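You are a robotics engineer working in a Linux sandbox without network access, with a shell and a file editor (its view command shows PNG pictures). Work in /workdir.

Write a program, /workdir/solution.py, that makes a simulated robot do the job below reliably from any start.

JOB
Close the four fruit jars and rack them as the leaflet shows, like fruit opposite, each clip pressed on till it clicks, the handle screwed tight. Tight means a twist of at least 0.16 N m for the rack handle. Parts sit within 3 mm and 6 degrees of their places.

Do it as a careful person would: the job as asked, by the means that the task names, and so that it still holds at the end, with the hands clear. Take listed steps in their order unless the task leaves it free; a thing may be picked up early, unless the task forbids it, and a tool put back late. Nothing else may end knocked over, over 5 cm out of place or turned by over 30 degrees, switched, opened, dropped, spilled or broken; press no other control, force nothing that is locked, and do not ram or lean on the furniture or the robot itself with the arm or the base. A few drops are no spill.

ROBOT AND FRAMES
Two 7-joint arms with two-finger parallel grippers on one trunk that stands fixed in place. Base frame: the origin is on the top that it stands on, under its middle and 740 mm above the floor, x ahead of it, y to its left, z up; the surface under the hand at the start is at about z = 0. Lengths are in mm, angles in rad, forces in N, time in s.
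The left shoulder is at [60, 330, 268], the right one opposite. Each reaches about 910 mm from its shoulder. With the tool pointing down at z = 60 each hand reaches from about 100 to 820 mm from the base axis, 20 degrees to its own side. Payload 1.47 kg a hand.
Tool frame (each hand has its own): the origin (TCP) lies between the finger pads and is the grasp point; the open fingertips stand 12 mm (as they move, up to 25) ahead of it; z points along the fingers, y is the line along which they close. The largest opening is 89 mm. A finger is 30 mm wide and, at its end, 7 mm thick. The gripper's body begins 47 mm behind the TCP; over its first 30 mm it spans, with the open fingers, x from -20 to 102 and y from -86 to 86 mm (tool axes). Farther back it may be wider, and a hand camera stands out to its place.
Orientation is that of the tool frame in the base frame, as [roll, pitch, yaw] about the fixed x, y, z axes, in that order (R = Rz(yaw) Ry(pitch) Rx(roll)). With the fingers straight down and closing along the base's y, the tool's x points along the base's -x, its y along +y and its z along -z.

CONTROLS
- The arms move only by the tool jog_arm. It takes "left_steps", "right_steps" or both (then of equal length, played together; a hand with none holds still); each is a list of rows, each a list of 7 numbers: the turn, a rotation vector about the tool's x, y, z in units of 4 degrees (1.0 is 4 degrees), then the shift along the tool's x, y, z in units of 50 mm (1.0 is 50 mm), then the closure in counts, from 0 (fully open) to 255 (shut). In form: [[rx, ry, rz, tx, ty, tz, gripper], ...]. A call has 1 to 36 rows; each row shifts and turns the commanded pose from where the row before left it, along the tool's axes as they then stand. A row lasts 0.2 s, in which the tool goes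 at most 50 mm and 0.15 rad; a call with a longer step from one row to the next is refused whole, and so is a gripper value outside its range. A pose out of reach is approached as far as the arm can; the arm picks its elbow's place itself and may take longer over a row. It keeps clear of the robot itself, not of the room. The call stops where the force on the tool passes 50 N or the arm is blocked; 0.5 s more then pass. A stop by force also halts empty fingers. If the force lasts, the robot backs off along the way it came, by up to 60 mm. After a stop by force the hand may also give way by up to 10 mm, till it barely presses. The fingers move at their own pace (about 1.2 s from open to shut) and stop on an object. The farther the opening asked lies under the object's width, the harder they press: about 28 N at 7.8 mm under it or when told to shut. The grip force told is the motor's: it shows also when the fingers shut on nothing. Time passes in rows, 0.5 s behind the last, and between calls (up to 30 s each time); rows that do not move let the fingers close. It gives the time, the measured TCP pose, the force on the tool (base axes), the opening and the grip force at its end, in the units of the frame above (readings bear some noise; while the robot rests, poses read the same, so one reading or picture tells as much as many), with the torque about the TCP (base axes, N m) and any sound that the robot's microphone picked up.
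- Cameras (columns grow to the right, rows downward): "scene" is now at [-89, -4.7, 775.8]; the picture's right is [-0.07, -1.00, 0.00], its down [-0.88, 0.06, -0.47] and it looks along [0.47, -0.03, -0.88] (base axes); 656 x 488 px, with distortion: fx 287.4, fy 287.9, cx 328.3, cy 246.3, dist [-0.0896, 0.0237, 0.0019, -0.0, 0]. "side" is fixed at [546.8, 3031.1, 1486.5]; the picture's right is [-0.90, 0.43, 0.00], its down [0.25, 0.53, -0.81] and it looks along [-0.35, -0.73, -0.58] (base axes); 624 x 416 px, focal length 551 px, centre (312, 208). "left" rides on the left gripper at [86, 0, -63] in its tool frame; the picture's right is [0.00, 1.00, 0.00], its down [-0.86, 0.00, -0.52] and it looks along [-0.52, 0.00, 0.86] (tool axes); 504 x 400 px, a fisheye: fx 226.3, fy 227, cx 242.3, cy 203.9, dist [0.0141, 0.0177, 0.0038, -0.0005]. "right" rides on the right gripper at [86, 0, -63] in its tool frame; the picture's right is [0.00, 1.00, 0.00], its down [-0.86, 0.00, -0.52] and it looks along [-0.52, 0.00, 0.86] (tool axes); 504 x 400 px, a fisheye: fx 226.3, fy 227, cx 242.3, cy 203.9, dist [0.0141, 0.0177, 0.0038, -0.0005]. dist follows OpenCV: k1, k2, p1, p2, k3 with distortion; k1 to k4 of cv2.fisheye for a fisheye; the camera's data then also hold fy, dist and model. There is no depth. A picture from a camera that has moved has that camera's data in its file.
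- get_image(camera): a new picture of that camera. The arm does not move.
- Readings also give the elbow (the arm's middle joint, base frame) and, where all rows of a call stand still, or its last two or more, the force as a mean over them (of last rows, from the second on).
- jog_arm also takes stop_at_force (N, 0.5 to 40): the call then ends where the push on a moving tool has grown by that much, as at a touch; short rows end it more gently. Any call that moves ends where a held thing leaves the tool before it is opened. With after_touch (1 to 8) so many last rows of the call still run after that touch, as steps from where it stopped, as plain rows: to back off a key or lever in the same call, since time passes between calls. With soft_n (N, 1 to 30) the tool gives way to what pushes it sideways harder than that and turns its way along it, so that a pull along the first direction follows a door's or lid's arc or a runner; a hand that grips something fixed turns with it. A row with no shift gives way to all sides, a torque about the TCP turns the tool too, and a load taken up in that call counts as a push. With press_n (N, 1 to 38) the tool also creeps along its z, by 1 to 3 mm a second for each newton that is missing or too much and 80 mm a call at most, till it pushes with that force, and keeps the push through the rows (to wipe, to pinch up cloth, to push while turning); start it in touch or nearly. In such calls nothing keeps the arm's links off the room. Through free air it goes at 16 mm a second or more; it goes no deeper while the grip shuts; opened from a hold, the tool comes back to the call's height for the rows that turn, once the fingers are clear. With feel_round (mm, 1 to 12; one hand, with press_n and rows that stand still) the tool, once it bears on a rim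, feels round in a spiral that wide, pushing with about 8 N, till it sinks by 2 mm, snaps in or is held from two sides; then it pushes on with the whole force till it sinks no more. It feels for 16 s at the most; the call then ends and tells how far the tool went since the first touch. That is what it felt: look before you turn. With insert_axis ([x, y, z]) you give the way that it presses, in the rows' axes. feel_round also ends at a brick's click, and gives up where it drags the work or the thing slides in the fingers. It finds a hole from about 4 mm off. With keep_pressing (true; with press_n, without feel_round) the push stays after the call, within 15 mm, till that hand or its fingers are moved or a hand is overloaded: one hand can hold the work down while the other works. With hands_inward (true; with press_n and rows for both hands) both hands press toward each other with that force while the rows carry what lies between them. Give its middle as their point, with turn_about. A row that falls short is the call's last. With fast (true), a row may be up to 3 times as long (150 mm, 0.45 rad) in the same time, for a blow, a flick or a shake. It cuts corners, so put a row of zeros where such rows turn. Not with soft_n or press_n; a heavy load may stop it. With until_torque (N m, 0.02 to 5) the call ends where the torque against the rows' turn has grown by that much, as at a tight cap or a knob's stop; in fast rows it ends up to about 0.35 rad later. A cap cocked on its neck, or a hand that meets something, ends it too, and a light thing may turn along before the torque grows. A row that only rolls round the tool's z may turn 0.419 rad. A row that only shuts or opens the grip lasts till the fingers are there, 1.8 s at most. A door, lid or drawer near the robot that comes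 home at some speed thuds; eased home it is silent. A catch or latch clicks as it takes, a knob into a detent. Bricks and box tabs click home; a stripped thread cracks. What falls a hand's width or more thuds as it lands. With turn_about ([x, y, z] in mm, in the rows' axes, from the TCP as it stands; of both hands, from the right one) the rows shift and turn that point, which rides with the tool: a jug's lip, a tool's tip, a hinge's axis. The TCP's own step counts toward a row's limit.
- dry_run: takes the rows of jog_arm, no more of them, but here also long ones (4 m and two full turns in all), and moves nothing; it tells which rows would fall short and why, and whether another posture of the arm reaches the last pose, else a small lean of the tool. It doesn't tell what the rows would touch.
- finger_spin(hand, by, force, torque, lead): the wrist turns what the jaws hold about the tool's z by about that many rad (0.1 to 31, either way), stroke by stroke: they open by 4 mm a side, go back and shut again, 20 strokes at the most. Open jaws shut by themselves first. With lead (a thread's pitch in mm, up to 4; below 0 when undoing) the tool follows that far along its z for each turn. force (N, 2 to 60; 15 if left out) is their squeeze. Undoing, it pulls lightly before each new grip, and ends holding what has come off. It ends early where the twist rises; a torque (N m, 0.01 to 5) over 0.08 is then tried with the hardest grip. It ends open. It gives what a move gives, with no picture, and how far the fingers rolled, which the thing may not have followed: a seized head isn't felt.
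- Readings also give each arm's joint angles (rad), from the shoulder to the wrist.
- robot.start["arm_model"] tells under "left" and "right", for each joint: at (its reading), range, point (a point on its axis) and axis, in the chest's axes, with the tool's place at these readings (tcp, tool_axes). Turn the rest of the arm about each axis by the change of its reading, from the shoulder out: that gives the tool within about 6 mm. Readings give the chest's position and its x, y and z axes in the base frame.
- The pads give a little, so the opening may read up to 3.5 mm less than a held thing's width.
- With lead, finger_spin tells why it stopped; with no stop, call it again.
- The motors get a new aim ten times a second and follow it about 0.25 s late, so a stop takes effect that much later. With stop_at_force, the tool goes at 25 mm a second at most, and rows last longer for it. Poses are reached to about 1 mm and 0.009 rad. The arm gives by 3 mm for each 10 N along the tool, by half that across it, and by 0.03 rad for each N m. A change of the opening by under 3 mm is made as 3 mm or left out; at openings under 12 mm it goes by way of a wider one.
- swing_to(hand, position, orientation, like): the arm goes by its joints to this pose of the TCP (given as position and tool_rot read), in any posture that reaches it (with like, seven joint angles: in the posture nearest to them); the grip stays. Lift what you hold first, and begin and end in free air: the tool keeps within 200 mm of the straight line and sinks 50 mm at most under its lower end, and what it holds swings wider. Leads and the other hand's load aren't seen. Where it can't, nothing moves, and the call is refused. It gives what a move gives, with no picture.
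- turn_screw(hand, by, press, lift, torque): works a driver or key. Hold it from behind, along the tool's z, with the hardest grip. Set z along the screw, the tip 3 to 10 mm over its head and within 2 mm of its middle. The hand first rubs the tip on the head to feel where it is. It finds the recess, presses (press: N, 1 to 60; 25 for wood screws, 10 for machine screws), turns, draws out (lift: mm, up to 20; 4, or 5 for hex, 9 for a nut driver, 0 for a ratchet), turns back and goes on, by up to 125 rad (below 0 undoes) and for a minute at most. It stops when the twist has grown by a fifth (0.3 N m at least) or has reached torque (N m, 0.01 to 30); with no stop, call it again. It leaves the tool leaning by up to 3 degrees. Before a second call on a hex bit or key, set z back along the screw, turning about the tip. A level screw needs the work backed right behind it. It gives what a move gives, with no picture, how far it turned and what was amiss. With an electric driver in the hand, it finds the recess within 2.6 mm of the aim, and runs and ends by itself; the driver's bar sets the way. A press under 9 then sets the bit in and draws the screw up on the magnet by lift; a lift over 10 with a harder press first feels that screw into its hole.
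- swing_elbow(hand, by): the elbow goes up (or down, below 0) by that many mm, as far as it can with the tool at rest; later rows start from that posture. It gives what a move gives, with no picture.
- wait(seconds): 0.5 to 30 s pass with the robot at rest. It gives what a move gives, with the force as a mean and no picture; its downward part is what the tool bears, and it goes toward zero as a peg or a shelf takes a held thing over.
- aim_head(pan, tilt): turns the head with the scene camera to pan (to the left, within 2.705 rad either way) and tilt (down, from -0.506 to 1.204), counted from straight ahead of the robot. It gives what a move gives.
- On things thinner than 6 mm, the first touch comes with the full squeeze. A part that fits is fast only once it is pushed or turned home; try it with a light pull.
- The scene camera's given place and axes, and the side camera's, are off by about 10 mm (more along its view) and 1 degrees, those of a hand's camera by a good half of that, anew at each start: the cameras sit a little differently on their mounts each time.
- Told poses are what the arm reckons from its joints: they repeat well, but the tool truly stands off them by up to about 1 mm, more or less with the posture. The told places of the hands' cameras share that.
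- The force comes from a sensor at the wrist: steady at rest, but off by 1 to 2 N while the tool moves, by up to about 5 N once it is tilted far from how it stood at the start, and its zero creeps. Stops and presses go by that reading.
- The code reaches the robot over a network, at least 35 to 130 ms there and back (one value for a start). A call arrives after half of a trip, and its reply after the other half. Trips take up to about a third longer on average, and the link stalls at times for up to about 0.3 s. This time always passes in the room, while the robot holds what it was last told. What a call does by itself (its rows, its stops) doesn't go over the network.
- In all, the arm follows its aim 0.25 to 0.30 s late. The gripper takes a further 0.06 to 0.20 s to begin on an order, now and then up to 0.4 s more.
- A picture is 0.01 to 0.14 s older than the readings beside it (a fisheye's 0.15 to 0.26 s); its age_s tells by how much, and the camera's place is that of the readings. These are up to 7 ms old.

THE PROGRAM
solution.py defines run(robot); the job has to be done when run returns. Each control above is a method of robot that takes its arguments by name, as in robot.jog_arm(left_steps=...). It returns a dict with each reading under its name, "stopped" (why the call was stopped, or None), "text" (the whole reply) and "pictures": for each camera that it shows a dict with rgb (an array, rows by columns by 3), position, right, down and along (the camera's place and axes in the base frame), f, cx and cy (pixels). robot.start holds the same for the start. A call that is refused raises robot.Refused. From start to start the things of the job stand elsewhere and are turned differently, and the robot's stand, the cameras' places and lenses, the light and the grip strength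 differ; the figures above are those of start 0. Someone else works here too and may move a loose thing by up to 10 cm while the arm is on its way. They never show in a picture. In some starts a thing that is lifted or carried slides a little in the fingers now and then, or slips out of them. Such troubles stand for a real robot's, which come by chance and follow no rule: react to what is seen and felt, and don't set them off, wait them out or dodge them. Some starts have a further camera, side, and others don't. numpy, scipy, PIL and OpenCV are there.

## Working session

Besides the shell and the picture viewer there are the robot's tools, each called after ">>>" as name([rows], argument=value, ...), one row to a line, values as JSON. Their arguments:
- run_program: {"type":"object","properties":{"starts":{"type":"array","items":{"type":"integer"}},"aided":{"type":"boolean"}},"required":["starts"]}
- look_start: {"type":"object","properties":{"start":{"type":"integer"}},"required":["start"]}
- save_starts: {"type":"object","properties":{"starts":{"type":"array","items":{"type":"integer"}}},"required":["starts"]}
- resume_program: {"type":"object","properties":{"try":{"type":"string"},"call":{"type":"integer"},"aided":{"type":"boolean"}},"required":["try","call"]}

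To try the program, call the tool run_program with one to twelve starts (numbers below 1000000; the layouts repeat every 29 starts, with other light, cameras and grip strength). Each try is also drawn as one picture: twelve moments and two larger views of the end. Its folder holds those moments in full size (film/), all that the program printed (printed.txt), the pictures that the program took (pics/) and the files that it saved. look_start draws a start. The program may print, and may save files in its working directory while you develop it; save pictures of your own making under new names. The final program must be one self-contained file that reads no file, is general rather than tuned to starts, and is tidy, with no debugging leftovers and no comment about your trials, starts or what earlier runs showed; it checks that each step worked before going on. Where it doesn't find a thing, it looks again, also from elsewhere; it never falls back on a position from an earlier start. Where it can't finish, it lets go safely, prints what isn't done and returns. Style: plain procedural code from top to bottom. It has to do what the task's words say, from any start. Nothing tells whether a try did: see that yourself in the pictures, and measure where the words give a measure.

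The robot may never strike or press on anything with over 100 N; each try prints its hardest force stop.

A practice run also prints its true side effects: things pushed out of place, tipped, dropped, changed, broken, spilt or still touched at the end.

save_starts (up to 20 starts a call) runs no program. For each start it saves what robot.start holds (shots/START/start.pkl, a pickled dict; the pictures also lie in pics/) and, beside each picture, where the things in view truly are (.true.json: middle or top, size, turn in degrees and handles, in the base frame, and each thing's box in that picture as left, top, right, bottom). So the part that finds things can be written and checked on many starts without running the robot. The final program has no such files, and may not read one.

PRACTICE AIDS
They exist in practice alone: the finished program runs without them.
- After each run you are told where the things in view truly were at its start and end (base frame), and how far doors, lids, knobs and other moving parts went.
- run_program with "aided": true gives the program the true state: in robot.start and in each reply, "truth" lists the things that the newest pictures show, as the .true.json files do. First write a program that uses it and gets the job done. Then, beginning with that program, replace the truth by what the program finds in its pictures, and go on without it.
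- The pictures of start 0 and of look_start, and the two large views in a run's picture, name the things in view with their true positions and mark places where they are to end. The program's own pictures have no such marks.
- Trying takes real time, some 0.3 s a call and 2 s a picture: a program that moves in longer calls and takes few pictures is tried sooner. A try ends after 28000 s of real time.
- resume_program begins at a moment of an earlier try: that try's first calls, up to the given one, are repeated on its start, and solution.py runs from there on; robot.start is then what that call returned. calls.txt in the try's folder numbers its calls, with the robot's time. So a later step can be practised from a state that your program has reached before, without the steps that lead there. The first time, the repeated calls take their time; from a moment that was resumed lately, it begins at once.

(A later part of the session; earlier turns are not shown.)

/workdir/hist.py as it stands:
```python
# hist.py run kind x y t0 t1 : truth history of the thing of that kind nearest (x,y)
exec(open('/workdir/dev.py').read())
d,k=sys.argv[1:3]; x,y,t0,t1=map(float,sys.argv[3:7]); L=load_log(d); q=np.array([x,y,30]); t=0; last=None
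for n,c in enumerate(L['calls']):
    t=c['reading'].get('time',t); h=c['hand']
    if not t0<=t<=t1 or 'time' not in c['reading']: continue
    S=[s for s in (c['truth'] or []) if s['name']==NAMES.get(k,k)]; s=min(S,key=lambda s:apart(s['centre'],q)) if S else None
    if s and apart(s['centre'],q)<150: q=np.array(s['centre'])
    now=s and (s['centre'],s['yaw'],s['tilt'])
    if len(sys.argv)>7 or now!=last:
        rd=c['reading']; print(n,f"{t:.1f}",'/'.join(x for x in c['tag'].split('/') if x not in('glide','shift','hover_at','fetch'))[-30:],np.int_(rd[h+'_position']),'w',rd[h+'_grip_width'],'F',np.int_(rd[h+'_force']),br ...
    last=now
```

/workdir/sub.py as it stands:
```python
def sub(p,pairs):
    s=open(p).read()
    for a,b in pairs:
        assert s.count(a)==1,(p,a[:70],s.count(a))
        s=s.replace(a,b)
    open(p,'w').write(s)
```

>>> run_program(starts=[0,1,2,3,4,6], aided=true)

```text
start 0: the program ran to its end; ended at 1281 s after 854 calls; force stops 0; side effects: none; picture: runs/031_start0/film.png
truly, at the start (base frame, mm): preserving rack middle [414.0, -76.0, 15.0], turned -93.0 degrees; cherry jar middle [229.0, -4.0, 35.0], turned 7.0 degrees; rubber ring middle [319.0, -286.0, 18.0], turned -89.0 degrees; glass lid middle [245.0, 129.0, 7.0], turned 82.0 degrees; yellow plum jar middle [141.0, -62.0, 35.0], turned -44.0 degrees; rubber ring middle [321.0, -376.0, 18.0], turned -89.0 degrees; glass lid middle [281.0, 316.0, 7.0], turned -94.0 degrees; cherry jar middle [424.0, 327.0, 35.0], turned -137.0 degrees; rubber ring middle [409.0, -284.0, 18.0], turned -89.0 degrees; glass lid middle [368.0, 116.0, 7.0], turned 90.0 degrees; yellow plum jar middle [147.0, 145.0, 35.0], turned 39.0 degrees; rubber ring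 middle [411.0, -374.0, 18.0], turned -89.0 degrees; glass lid middle [390.0, 220.0, 7.0], turned -173.0 degrees; spring clip middle [598.0, -358.0, 8.0], turned 96.0 degrees; spring clip middle [504.0, -257.0, 8.0], turned -68.0 degrees; spring clip middle [426.0, -494.0, 8.0], turned -141.0 degrees
truly, at the end (base frame, mm): preserving rack middle [415.0, -76.0, 15.0], turned -93.0 degrees; cherry jar middle [369.0, -117.0, 43.0], turned -85.0 degrees; rubber ring middle [373.0, -29.0, 70.0], turned -62.0 degrees; glass lid middle [369.0, -116.0, 78.0], turned 51.0 degrees; yellow plum jar middle [457.0, -121.0, 43.0], turned -47.0 degrees; rubber ring middle [458.0, -121.0, 70.0], turned -60.0 degrees; glass lid middle [459.0, -33.0, 78.0], turned -126.0 degrees; cherry jar middle [460.0, -33.0, 43.0], turned -169.0 degrees; rubber ring middle [459.0, -33.0, 70.0], turned -59.0 degrees; glass lid middle [457.0, -120.0, 78.0], turned 89.0 degrees; yellow plum jar middle [373.0, -29.0, 43.0], turned 67.0 degrees; rubber ring middle [370.0, -116.0, 70.0], turned -60.0 degrees; glass lid middle [373.0, -28.0, 78.0], turned -145.0 degrees; spring clip middle [373.0, -29.0, 79.0], turned -92.0 degrees; spring clip middle [460.0, -33.0, 79.0], turned -92.0 degrees; spring clip middle [457.0, -121.0, 79.0], turned -92.0 degrees

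start 1: the program ran to its end; ended at 1248 s after 834 calls; force stops 0; side effects: none; picture: runs/031_start1/film.png
truly, at the start (base frame, mm): preserving rack middle [361.0, -37.0, 15.0], turned -82.0 degrees; cherry jar middle [240.0, 125.0, 35.0], turned -94.0 degrees; rubber ring middle [175.0, -244.0, 18.0], turned -80.0 degrees; glass lid middle [176.0, 347.0, 7.0], turned -111.0 degrees; yellow plum jar middle [327.0, 132.0, 35.0], turned -77.0 degrees; rubber ring middle [190.0, -332.0, 18.0], turned -80.0 degrees; glass lid middle [351.0, 324.0, 7.0], turned -176.0 degrees; cherry jar middle [164.0, 231.0, 35.0], turned -59.0 degrees; rubber ring middle [264.0, -228.0, 18.0], turned -80.0 degrees; glass lid middle [422.0, 137.0, 7.0], turned -83.0 degrees; yellow plum jar middle [347.0, 243.0, 35.0], turned -78.0 degrees; rubber ring middle [279.0, -317.0, 18.0], turned -80.0 degrees; glass lid middle [444.0, 235.0, 7.0], turned -116.0 degrees; spring clip middle [138.0, -42.0, 8.0], turned 104.0 degrees; spring clip middle [529.0, -387.0, 8.0], turned -21.0 degrees; spring clip middle [431.0, -261.0, 8.0], turned -166.0 degrees
truly, at the end (base frame, mm): preserving rack middle [361.0, -37.0, 15.0], turned -82.0 degrees; cherry jar middle [323.0, -86.0, 43.0], turned -175.0 degrees; rubber ring middle [312.0, 1.0, 70.0], turned -43.0 degrees; glass lid middle [399.0, 14.0, 78.0], turned -159.0 degrees; yellow plum jar middle [409.0, -74.0, 43.0], turned -69.0 degrees; rubber ring middle [410.0, -74.0, 70.0], turned -37.0 degrees; glass lid middle [312.0, 0.0, 78.0], turned 106.0 degrees; cherry jar middle [398.0, 14.0, 43.0], turned -81.0 degrees; rubber ring middle [398.0, 14.0, 70.0], turned -40.0 degrees; glass lid middle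 [409.0, -73.0, 78.0], turned -75.0 degrees; yellow plum jar middle [311.0, 1.0, 43.0], turned -40.0 degrees; rubber ring middle [324.0, -86.0, 70.0], turned -69.0 degrees; glass lid middle [323.0, -86.0, 78.0], turned -139.0 degrees; spring clip middle [398.0, 14.0, 79.0], turned 99.0 degrees; spring clip middle [323.0, -86.0, 79.0], turned -82.0 degrees; spring clip middle [311.0, 1.0, 79.0], turned -82.0 degrees
Starting a step over: the clip isn't where it was.
Starting a step over: the handle isn't where it was.
Starting a step over: the handle isn't where it was.
Starting a step over: the handle isn't where it was.
Starting a step over: the handle isn't where it was.
Starting a step over: the handle isn't where it was.
Starting a step over: the handle isn't where it was.
Starting a step over: the handle isn't where it was.
Starting a step over: the handle isn't where it was.
Starting a step over: the handle isn't where it was.
Not done: the handle is not screwed tight.

start 2: the program ran to its end; ended at 1066 s after 648 calls; force stops 0; side effects: none; picture: runs/031_start2/film.png
truly, at the start (base frame, mm): preserving rack middle [389.0, -290.0, 15.0], turned -90.0 degrees; cherry jar middle [155.0, 44.0, 35.0], turned 98.0 degrees; rubber ring middle [270.0, -475.0, 18.0], turned -92.0 degrees; glass lid middle [260.0, 124.0, 7.0], turned 128.0 degrees; yellow plum jar middle [469.0, -99.0, 35.0], turned -155.0 degrees; rubber ring middle [268.0, -565.0, 18.0], turned -92.0 degrees; glass lid middle [235.0, -90.0, 7.0], turned -126.0 degrees; cherry jar middle [381.0, -30.0, 35.0], turned 178.0 degrees; rubber ring middle [360.0, -477.0, 18.0], turned -92.0 degrees; glass lid middle [194.0, -265.0, 7.0], turned 65.0 degrees; yellow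 plum jar middle [457.0, 119.0, 35.0], turned -24.0 degrees; rubber ring middle [358.0, -567.0, 18.0], turned -92.0 degrees; glass lid middle [482.0, -4.0, 7.0], turned -47.0 degrees; spring clip middle [511.0, -377.0, 8.0], turned -101.0 degrees; spring clip middle [206.0, -369.0, 8.0], turned -151.0 degrees; spring clip middle [460.0, -506.0, 8.0], turned 93.0 degrees
truly, at the end (base frame, mm): preserving rack middle [389.0, -290.0, 15.0], turned -90.0 degrees; cherry jar middle [341.0, 60.0, 28.0], turned 137.0 degrees; rubber ring middle [270.0, -475.0, 18.0], turned -92.0 degrees; glass lid middle [260.0, 124.0, 7.0], turned 128.0 degrees; yellow plum jar middle [469.0, -99.0, 35.0], turned -155.0 degrees; rubber ring middle [268.0, -565.0, 18.0], turned -92.0 degrees; glass lid middle [235.0, -90.0, 7.0], turned -126.0 degrees; cherry jar middle [432.0, -246.0, 43.0], turned 118.0 degrees; rubber ring middle [360.0, -477.0, 18.0], turned -92.0 degrees; glass lid middle [194.0, -265.0, 7.0], turned 65.0 degrees; yellow plum jar middle [345.0, -246.0, 43.0], turned 3.0 degrees; rubber ring middle [358.0, -567.0, 18.0], turned -92.0 degrees; glass lid middle [482.0, -4.0, 7.0], turned -47.0 degrees; spring clip middle [511.0, -377.0, 8.0], turned -101.0 degrees; spring clip middle [206.0, -369.0, 8.0], turned -151.0 degrees; spring clip middle [460.0, -506.0, 8.0], turned 93.0 degrees
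Starting a step over: the cherry has slipped out of the fingers.
Starting a step over: no cherry is to be seen.
Starting a step over: no cherry is to be seen.
Starting a step over: no cherry is to be seen.
Starting a step over: no cherry is to be seen.
Starting a step over: no cherry is to be seen.
Starting a step over: no cherry is to be seen.
Starting a step over: no cherry is to be seen.
Starting a step over: no cherry is to be seen.
Starting a step over: no cherry is to be seen.
Not done: a cherry jar is not in its place.
Not done: a plum jar is not in its place.
Not done: a ring is not in its place.
Not done: a ring is not in its place.
Not done: a ring is not in its place.
Not done: a ring is not in its place.
Not done: a lid is not in its place.
Not done: a lid is not in its place.
Not done: a lid is not in its place.
Not done: a lid is not in its place.
Not done: a clip is not in its place.
Not done: a clip is not in its place.
Not done: a clip is not in its place.
Not done: a clip is not in its place.
Not done: the handle is not screwed tight.

start 3: the program ran to its end; ended at 1629 s after 1063 calls; force stops 0; side effects: none; picture: runs/031_start3/film.png
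truly, at the start (base frame, mm): preserving rack middle [292.0, -285.0, 15.0], turned 94.0 degrees; cherry jar middle [352.0, -127.0, 35.0], turned -178.0 degrees; rubber ring middle [309.0, -480.0, 18.0], turned -90.0 degrees; glass lid middle [150.0, 57.0, 7.0], turned 82.0 degrees; yellow plum jar middle [488.0, -219.0, 35.0], turned -175.0 degrees; rubber ring middle [309.0, -570.0, 18.0], turned -90.0 degrees; glass lid middle [250.0, 58.0, 7.0], turned -103.0 degrees; cherry jar middle [184.0, -83.0, 35.0], turned 58.0 degrees; rubber ring middle [399.0, -480.0, 18.0], turned -90.0 degrees; glass lid middle [444.0, 73.0, 7.0], turned 111.0 degrees; yellow plum jar middle [336.0, -20.0, 35.0], turned -85.0 degrees; rubber ring middle [399.0, -570.0, 18.0], turned -90.0 degrees; glass lid middle [446.0, -44.0, 7.0], turned -157.0 degrees; spring clip middle [471.0, -338.0, 8.0], turned -29.0 degrees; spring clip middle [135.0, -456.0, 8.0], turned 93.0 degrees; spring clip middle [497.0, -548.0, 8.0], turned -160.0 degrees
truly, at the end (base frame, mm): preserving rack middle [292.0, -286.0, 15.0], turned 94.0 degrees; cherry jar middle [352.0, -127.0, 35.0], turned -178.0 degrees; rubber ring middle [309.0, -480.0, 18.0], turned -90.0 degrees; glass lid middle [150.0, 57.0, 7.0], turned 82.0 degrees; yellow plum jar middle [488.0, -219.0, 35.0], turned -175.0 degrees; rubber ring middle [309.0, -570.0, 18.0], turned -90.0 degrees; glass lid middle [250.0, 58.0, 7.0], turned -103.0 degrees; cherry jar middle [333.0, -240.0, 43.0], turned -59.0 degrees; rubber ring middle [399.0, -480.0, 18.0], turned -90.0 degrees; glass lid middle [444.0, 73.0, 7.0], turned 111.0 degrees; yellow plum jar middle [220.0, -100.0, 35.0], turned -86.0 degrees; rubber ring middle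 [399.0, -570.0, 18.0], turned -90.0 degrees; glass lid middle [446.0, -44.0, 7.0], turned -157.0 degrees; spring clip middle [471.0, -338.0, 8.0], turned -29.0 degrees; spring clip middle [135.0, -456.0, 8.0], turned 93.0 degrees; spring clip middle [497.0, -548.0, 8.0], turned -160.0 degrees
Starting a step over: the plum has slipped out of the fingers.
Starting a step over: the plum can't be brought to its place.
Starting a step over: the plum has slipped out of the fingers.
Starting a step over: the plum can't be brought to its place.
Starting a step over: the plum can't be brought to its place.
Starting a step over: the plum can't be brought to its place.
Starting a step over: the plum can't be brought to its place.
Starting a step over: the plum can't be brought to its place.
Starting a step over: the plum can't be brought to its place.
Not done: a plum jar is not in its place.
Not done: a cherry jar is not in its place.
Not done: a plum jar is not in its place.
Not done: a ring is not in its place.
Not done: a ring is not in its place.
Not done: a ring is not in its place.
Not done: a ring is not in its place.
Not done: a lid is not in its place.
Not done: a lid is not in its place.
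Not done: a lid is not in its place.
Not done: a lid is not in its place.
Not done: a clip is not in its place.
Not done: a clip is not in its place.
Not done: a clip is not in its place.
Not done: a clip is not in its place.
Not done: the handle is not screwed tight.

start 4: the program ran to its end; ended at 423 s after 272 calls; force stops 0; side effects: none; picture: runs/031_start4/film.png
truly, at the start (base frame, mm): preserving rack middle [354.0, -206.0, 15.0], turned -85.0 degrees; cherry jar middle [167.0, 21.0, 35.0], turned 145.0 degrees; rubber ring middle [238.0, -382.0, 18.0], turned -92.0 degrees; glass lid middle [388.0, 66.0, 7.0], turned -10.0 degrees; yellow plum jar middle [292.0, -24.0, 35.0], turned -78.0 degrees; rubber ring middle [235.0, -472.0, 18.0], turned -92.0 degrees; glass lid middle [278.0, 198.0, 7.0], turned 47.0 degrees; cherry jar middle [151.0, -209.0, 35.0], turned 90.0 degrees; rubber ring middle [328.0, -385.0, 18.0], turned -92.0 degrees; glass lid middle [443.0, -27.0, 7.0], turned -89.0 degrees; yellow plum jar middle [138.0, 237.0, 35.0], turned 42.0 degrees; rubber ring middle [325.0, -475.0, 18.0], turned -92.0 degrees; glass lid middle [371.0, 177.0, 7.0], turned -92.0 degrees; spring clip middle [174.0, -284.0, 8.0], turned 175.0 degrees; spring clip middle [448.0, -405.0, 21.0], turned 11.0 degrees; spring clip middle [459.0, -471.0, 8.0], turned -99.0 degrees
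truly, at the end (base frame, mm): preserving rack middle [354.0, -206.0, 15.0], turned -85.0 degrees; cherry jar middle [394.0, -160.0, 43.0], turned 90.0 degrees; rubber ring middle [238.0, -382.0, 18.0], turned -92.0 degrees; glass lid middle [388.0, 66.0, 7.0], turned -10.0 degrees; yellow plum jar middle [402.0, -247.0, 43.0], turned -43.0 degrees; rubber ring middle [306.0, -168.0, 70.0], turned 4.0 degrees; glass lid middle [278.0, 198.0, 7.0], turned 47.0 degrees; cherry jar middle [313.0, -254.0, 43.0], turned 125.0 degrees; rubber ring middle [395.0, -160.0, 70.0], turned -60.0 degrees; glass lid middle [443.0, -27.0, 7.0], turned -89.0 degrees; yellow plum jar middle [306.0, -168.0, 43.0], turned 107.0 degrees; rubber ring middle [313.0, -255.0, 70.0], turned -59.0 degrees; glass lid middle [371.0, 177.0, 7.0], turned -92.0 degrees; spring clip middle [174.0, -284.0, 8.0], turned 175.0 degrees; spring clip middle [448.0, -405.0, 21.0], turned 11.0 degrees; spring clip middle [459.0, -471.0, 8.0], turned -99.0 degrees
Starting a step over: no hand can take the ring.
Starting a step over: no hand can take the ring.
Starting a step over: no hand can take the ring.
Starting a step over: no hand can take the ring.
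Starting a step over: no hand can take the ring.
Starting a step over: no hand can take the ring.
Starting a step over: no hand can take the ring.
Starting a step over: no hand can take the ring.
Starting a step over: no hand can take the ring.
Not done: a ring is not in its place.
Not done: a lid is not in its place.
Not done: a lid is not in its place.
Not done: a lid is not in its place.
Not done: a lid is not in its place.
Not done: a clip is not in its place.
Not done: a clip is not in its place.
Not done: a clip is not in its place.
Not done: a clip is not in its place.
Not done: the handle is not screwed tight.

start 6: the program ran to its end; ended at 1077 s after 715 calls; force stops 0; side effects: none; picture: runs/031_start6/film.png
truly, at the start (base frame, mm): preserving rack middle [371.0, -41.0, 15.0], turned 85.0 degrees; cherry jar middle [161.0, -48.0, 35.0], turned -130.0 degrees; rubber ring middle [259.0, -230.0, 18.0], turned -90.0 degrees; glass lid middle [195.0, 259.0, 7.0], turned 56.0 degrees; yellow plum jar middle [236.0, 161.0, 35.0], turned -57.0 degrees; rubber ring middle [259.0, -320.0, 18.0], turned -90.0 degrees; glass lid middle [443.0, 374.0, 7.0], turned 90.0 degrees; cherry jar middle [100.0, 59.0, 35.0], turned 15.0 degrees; rubber ring middle [349.0, -230.0, 18.0], turned -90.0 degrees; glass lid middle [433.0, 215.0, 7.0], turned 78.0 degrees; yellow plum jar middle [437.0, 123.0, 35.0], turned 118.0 degrees; rubber ring middle [349.0, -320.0, 18.0], turned -90.0 degrees; glass lid middle [305.0, 322.0, 7.0], turned 120.0 degrees; spring clip middle [139.0, -164.0, 8.0], turned -92.0 degrees; spring clip middle [423.0, -252.0, 8.0], turned 89.0 degrees; spring clip middle [430.0, -455.0, 8.0], turned -168.0 degrees
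truly, at the end (base frame, mm): preserving rack middle [371.0, -41.0, 15.0], turned 85.0 degrees; cherry jar middle [322.0, -80.0, 43.0], turned -46.0 degrees; rubber ring middle [301.0, 140.0, 62.0], turned -28.0 degrees; glass lid middle [322.0, -80.0, 78.0], turned 110.0 degrees; yellow plum jar middle [301.0, 140.0, 35.0], turned 4.0 degrees; rubber ring middle [412.0, -89.0, 70.0], turned -60.0 degrees; glass lid middle [420.0, 1.0, 78.0], turned 54.0 degrees; cherry jar middle [420.0, 0.0, 43.0], turned -115.0 degrees; rubber ring middle [419.0, 0.0, 70.0], turned -64.0 degrees; glass lid middle [412.0, -90.0, 78.0], turned 43.0 degrees; yellow plum jar middle [412.0, -89.0, 43.0], turned 112.0 degrees; rubber ring middle [323.0, -80.0, 70.0], turned -63.0 degrees; glass lid middle [302.0, 140.0, 70.0], turned 64.0 degrees; spring clip middle [420.0, 0.0, 79.0], turned -96.0 degrees; spring clip middle [301.0, 140.0, 71.0], turned -90.0 degrees; spring clip middle [430.0, -455.0, 8.0], turned -168.0 degrees
Starting a step over: the clip isn't where it was.
Starting a step over: the clip has slipped out of the fingers.
Starting a step over: the clip isn't where it was.
Starting a step over: the clip isn't where it was.
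Starting a step over: the clip isn't where it was.
Starting a step over: the clip isn't where it was.
Starting a step over: the clip isn't where it was.
Starting a step over: the clip doesn't click.
Starting a step over: the hand met something.
Starting a step over: the hand met something.
Starting a step over: the hand met something.
Starting a step over: the hand met something.
Starting a step over: the hand met something.
Starting a step over: the hand met something.
Starting a step over: the hand met something.
Starting a step over: the hand met something.
Starting a step over: the hand met something.
Starting a step over: the hand met something.
Starting a step over: the hand met something.
Not done: a clip is not in its place.
Not done: a clip is not in its place.
Not done: a clip is not in its place.
Not done: the handle is not screwed tight.
```

```bash
cd /workdir
tail -qn1 runs/031_start*/trace.txt; sed -n '/add_handle/,$p' runs/031_start0/trace.txt | cut -c1-170
```

```text
real 1688 cpu 45
real 1472 cpu 64
real 1054 cpu 198
real 1617 cpu 138
real 503 cpu 36
real 1341 cpu 77
== ck17 1041.5 add_handle ()
1042 v101 plan_pick (handle True (right {size: 10 opening: 22 cost: 2.41} tilt 15)) [0.6s]
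1049 v102 see_again ({handle [370.3 113.5 9.4] yaw: 105.36 np.False_} -> {handle [370.3 113.5 9.4] yaw: 105.36 np.False_}) [0.0s]
1062 v103 pick ({handle size: 10 opening: 22 [88.0 0.4 43.1]} 10.0) [0.2s]
1079 v103 touch_down ([220.0 -80.0 0.0] high -1.65) [0.0s]
1085 v103 plan_pick (handle True (right {size: 18.4 opening: 44 cost: 1.86} tilt 0)) [0.2s]
1091 v104 see_again ({handle [219.7 -80.3 134.6] yaw: -29.88 np.True_} -> {handle [220.4 -79.7 134.6] yaw: -30.37 np.True_}) [0.0s]
1102 v105 pick ({handle size: 18.4 opening: 44 [0.8 -0.4 138.3]} 18.4) [0.2s]
1108 v107 see_rack (True {rack [414.0 -75.4 0.0] yaw: -2.66}) [0.1s]
1118 v107 touch_down ([414.0 -75.4 21.8] high 1.0) [0.1s]
1126 v107 spin (280 False Mz 0.01 z 159.9 F [-2.9 -5.4 4.6]) [0.0s]
1139 v107 spin (-180 False Mz -0.01 z 158.7 F [-1.2 -0.5 0.5]) [0.0s]
1152 v107 spin (180 False Mz 0.0 z 159.6 F [-5.0 -4.3 5.4]) [0.0s]
1160 v107 spin (-180 False Mz -0.02 z 157.3 F [-1.2 -0.3 -0.1]) [0.0s]
1172 v107 spin (180 False Mz 0.0 z 159.1 F [-3.7 -2.7 3.6]) [0.0s]
1180 v107 spin (-180 False Mz -0.02 z 156.7 F [-1.1 -0.1 -0.1]) [0.0s]
1192 v107 spin (180 False Mz 0.0 z 158.0 F [-7.7 -1.6 3.9]) [0.0s]
1200 v107 spin (-180 False Mz -0.02 z 157.5 F [-1.1 -0.1 0.1]) [0.0s]
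1213 v107 spin (180 False Mz 0.0 z 157.4 F [-4.6 -1.4 2.6]) [0.0s]
1221 v107 spin (-180 False Mz -0.02 z 155.7 F [-1.0 -0.1 0.1]) [0.0s]
1234 v107 spin (180 False Mz 0.01 z 157.2 F [-3.1 -1.6 2.9]) [0.0s]
1242 v107 spin (-180 False Mz -0.02 z 155.7 F [-1.3 0.1 -0.1]) [0.0s]
1254 v107 spin (180 False Mz 0.01 z 156.9 F [-6.2 -1.0 3.5]) [0.0s]
1263 v107 spin (-180 False Mz -0.01 z 155.7 F [-1.1 0.3 0.0]) [0.0s]
   ! 1270.7 traced/add_handle/screw_down/spin None stopped in row 14 (right hand): the torque grew by the amount asked; the commanded pose is now the measured on
1271 v107 spin (180 True Mz -0.05 z 157.3 F [0.4 -0.7 0.8]) [0.0s]
1272 v107 spin (3 False Mz 0.14 z 157.3 F [-1.7 -2.0 4.2]) [0.0s]
1272 v107 spin (3 False Mz 0.16 z 157.5 F [-2.5 -2.5 6.6]) [0.0s]
1273 v107 spin (3 False Mz 0.21 z 157.5 F [-1.7 -2.2 4.2]) [0.0s]
1274 v107 spin (3 False Mz 0.24 z 157.5 F [-2.6 -2.6 6.5]) [0.0s]
1274 v107 screw_down (None [-0.05 -0.06 0.24]) [0.5s]
== ck18 1278.8 stand_down ()
== ck19 1278.8 recover ()
real 1688 cpu 45
```

```bash
cd /workdir && python3 ev.py 031_start0 031_start1 031_start2 031_start3 031_start4 031_start6 | cut -c1-170
```

```text
# 031_start0
  902s d/add_clip/<genexpr>/touch_down/feel clip slid [-1. -1. 42.] tilt 0 w 14.8 z 114
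# 031_start1
  402s _round/bring_to_rack/carry_to/travel ring slid [-0. -0. -0.] tilt 17 w 10.5 z 146
  403s _round/bring_to_rack/carry_to/travel ring slid [ 0.  0. -0.] tilt 0 w 10.5 z 211
  436s _round/bring_to_rack/carry_to/travel ring slid [ 0.  0. -0.] tilt 15 w 10.8 z 129
  437s _round/bring_to_rack/carry_to/travel ring slid [ 0. -1.  0.] tilt 0 w 10.8 z 187
  621s traced/add_clip/set_down/let_go/grip MOVED spring clip [181  40  31]->[185  19   8] yaw -352.0 tilt 90 tcp [180  23  31]
  1017s d/add_clip/<genexpr>/touch_down/feel clip slid [-0.  0. 41.] tilt 0 w 14.7 z 115
  1020s traced/add_clip/press_home clip slid [74. 99.  1.] tilt 0 w 14.7 z 114
  1022s traced/add_clip/press_home clip slid [-75. -99.   1.] tilt 0 w 14.7 z 113
# 031_start2
  159s recover/grip MOVED cherry jar [154  44 119]->[341  60  28] yaw 39.0 tilt 86 tcp [310 -13 153]
# 031_start3

# 031_start4

# 031_start6
  762s recover MOVED spring clip [298 141   8]->[258 113   8] yaw -1.0 tilt 90 tcp [337 164  99]
  959s traced/add_clip/<genexpr>/touch_down clip slid [ 1. -0. -3.] tilt 1 w 14.8 z 198
  980s traced/add_clip/press_home clip slid [-1.  0.  3.] tilt 0 w 15.1 z 113
  994s recover MOVED rubber ring [332   9  70]->[334   8 155] yaw 1.0 tilt 1 tcp [333   8 198]
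  994s recover MOVED yellow plum jar [332   8  43]->[334   8 128] yaw 0.0 tilt 1 tcp [333   8 198]
  997s recover/set_down/carry_to/travel MOVED rubber ring [334   8 155]->[301 140  96] yaw 6.0 tilt 1 tcp [299 139 139]
  997s recover/set_down/carry_to/travel MOVED yellow plum jar [334   8 128]->[300 139  69] yaw 6.0 tilt 1 tcp [299 139 139]
  1002s recover/set_down/touch_down/settle MOVED rubber ring [301 140  96]->[301 140  62] yaw 0.0 tilt 1 tcp [300 139 105]
  1002s recover/set_down/touch_down/settle MOVED yellow plum jar [300 139  69]->[300 139  35] yaw 0.0 tilt 1 tcp [300 139 105]
  1003s recover MOVED rubber ring [301 140  62]->[301 141  96] yaw 0.0 tilt 1 tcp [299 140 139]
  1003s recover MOVED yellow plum jar [300 139  35]->[300 140  69] yaw 0.0 tilt 1 tcp [299 140 139]
  1008s recover/set_down/touch_down/settle MOVED rubber ring [301 140  96]->[301 140  62] yaw 0.0 tilt 1 tcp [300 139 105]
  1008s recover/set_down/touch_down/settle MOVED yellow plum jar [300 139  69]->[301 140  35] yaw 0.0 tilt 1 tcp [300 139 105]
  1009s traced/stand_down/traced/recover MOVED rubber ring [301 140  62]->[301 140  96] yaw 0.0 tilt 1 tcp [300 139 138]
```

```bash
cd /workdir && ls && wc src/*.py log.py
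```

```text
c0.npy
cal1.py
cam.py
dbg1.py
dev.py
ev.py
hist.py
kin.py
log.py
m1.py
m2.py
m3.py
m4.py
m5.py
m6.py
mk.sh
mont.py
pics
runs
shots
solution.py
src
src_029
start0
sub.py
summ.py
t1.py
t10.py
t11.py
t12.py
t13.py
t14.py
t15.py
t16.py
t17.py
t18.py
t19.py
t2.py
t3.py
t4.py
t5.py
t6.py
t7.py
t8.py
t9.py
v
x1.py
x10.py
x11.py
x12.py
x13.py
x14.py
x15.py
x16.py
x17.py
x2.py
x3.py
x4.py
x5.py
x6.py
x7.py
x8.py
x9.py
xlib.py
xw.py
xw2.py
  451  2894 21242 src/p1_motion.py
  157   974  7639 src/p2_camera.py
  171  1025  8339 src/p3_room.py
  353  2515 18700 src/p4_parts.py
  215  1189  9171 src/p5_survey.py
  405  2589 19090 src/p6_carry.py
  247  1169 10167 src/p7_job.py
   70   289  4700 log.py
 2069 12644 99048 total
```

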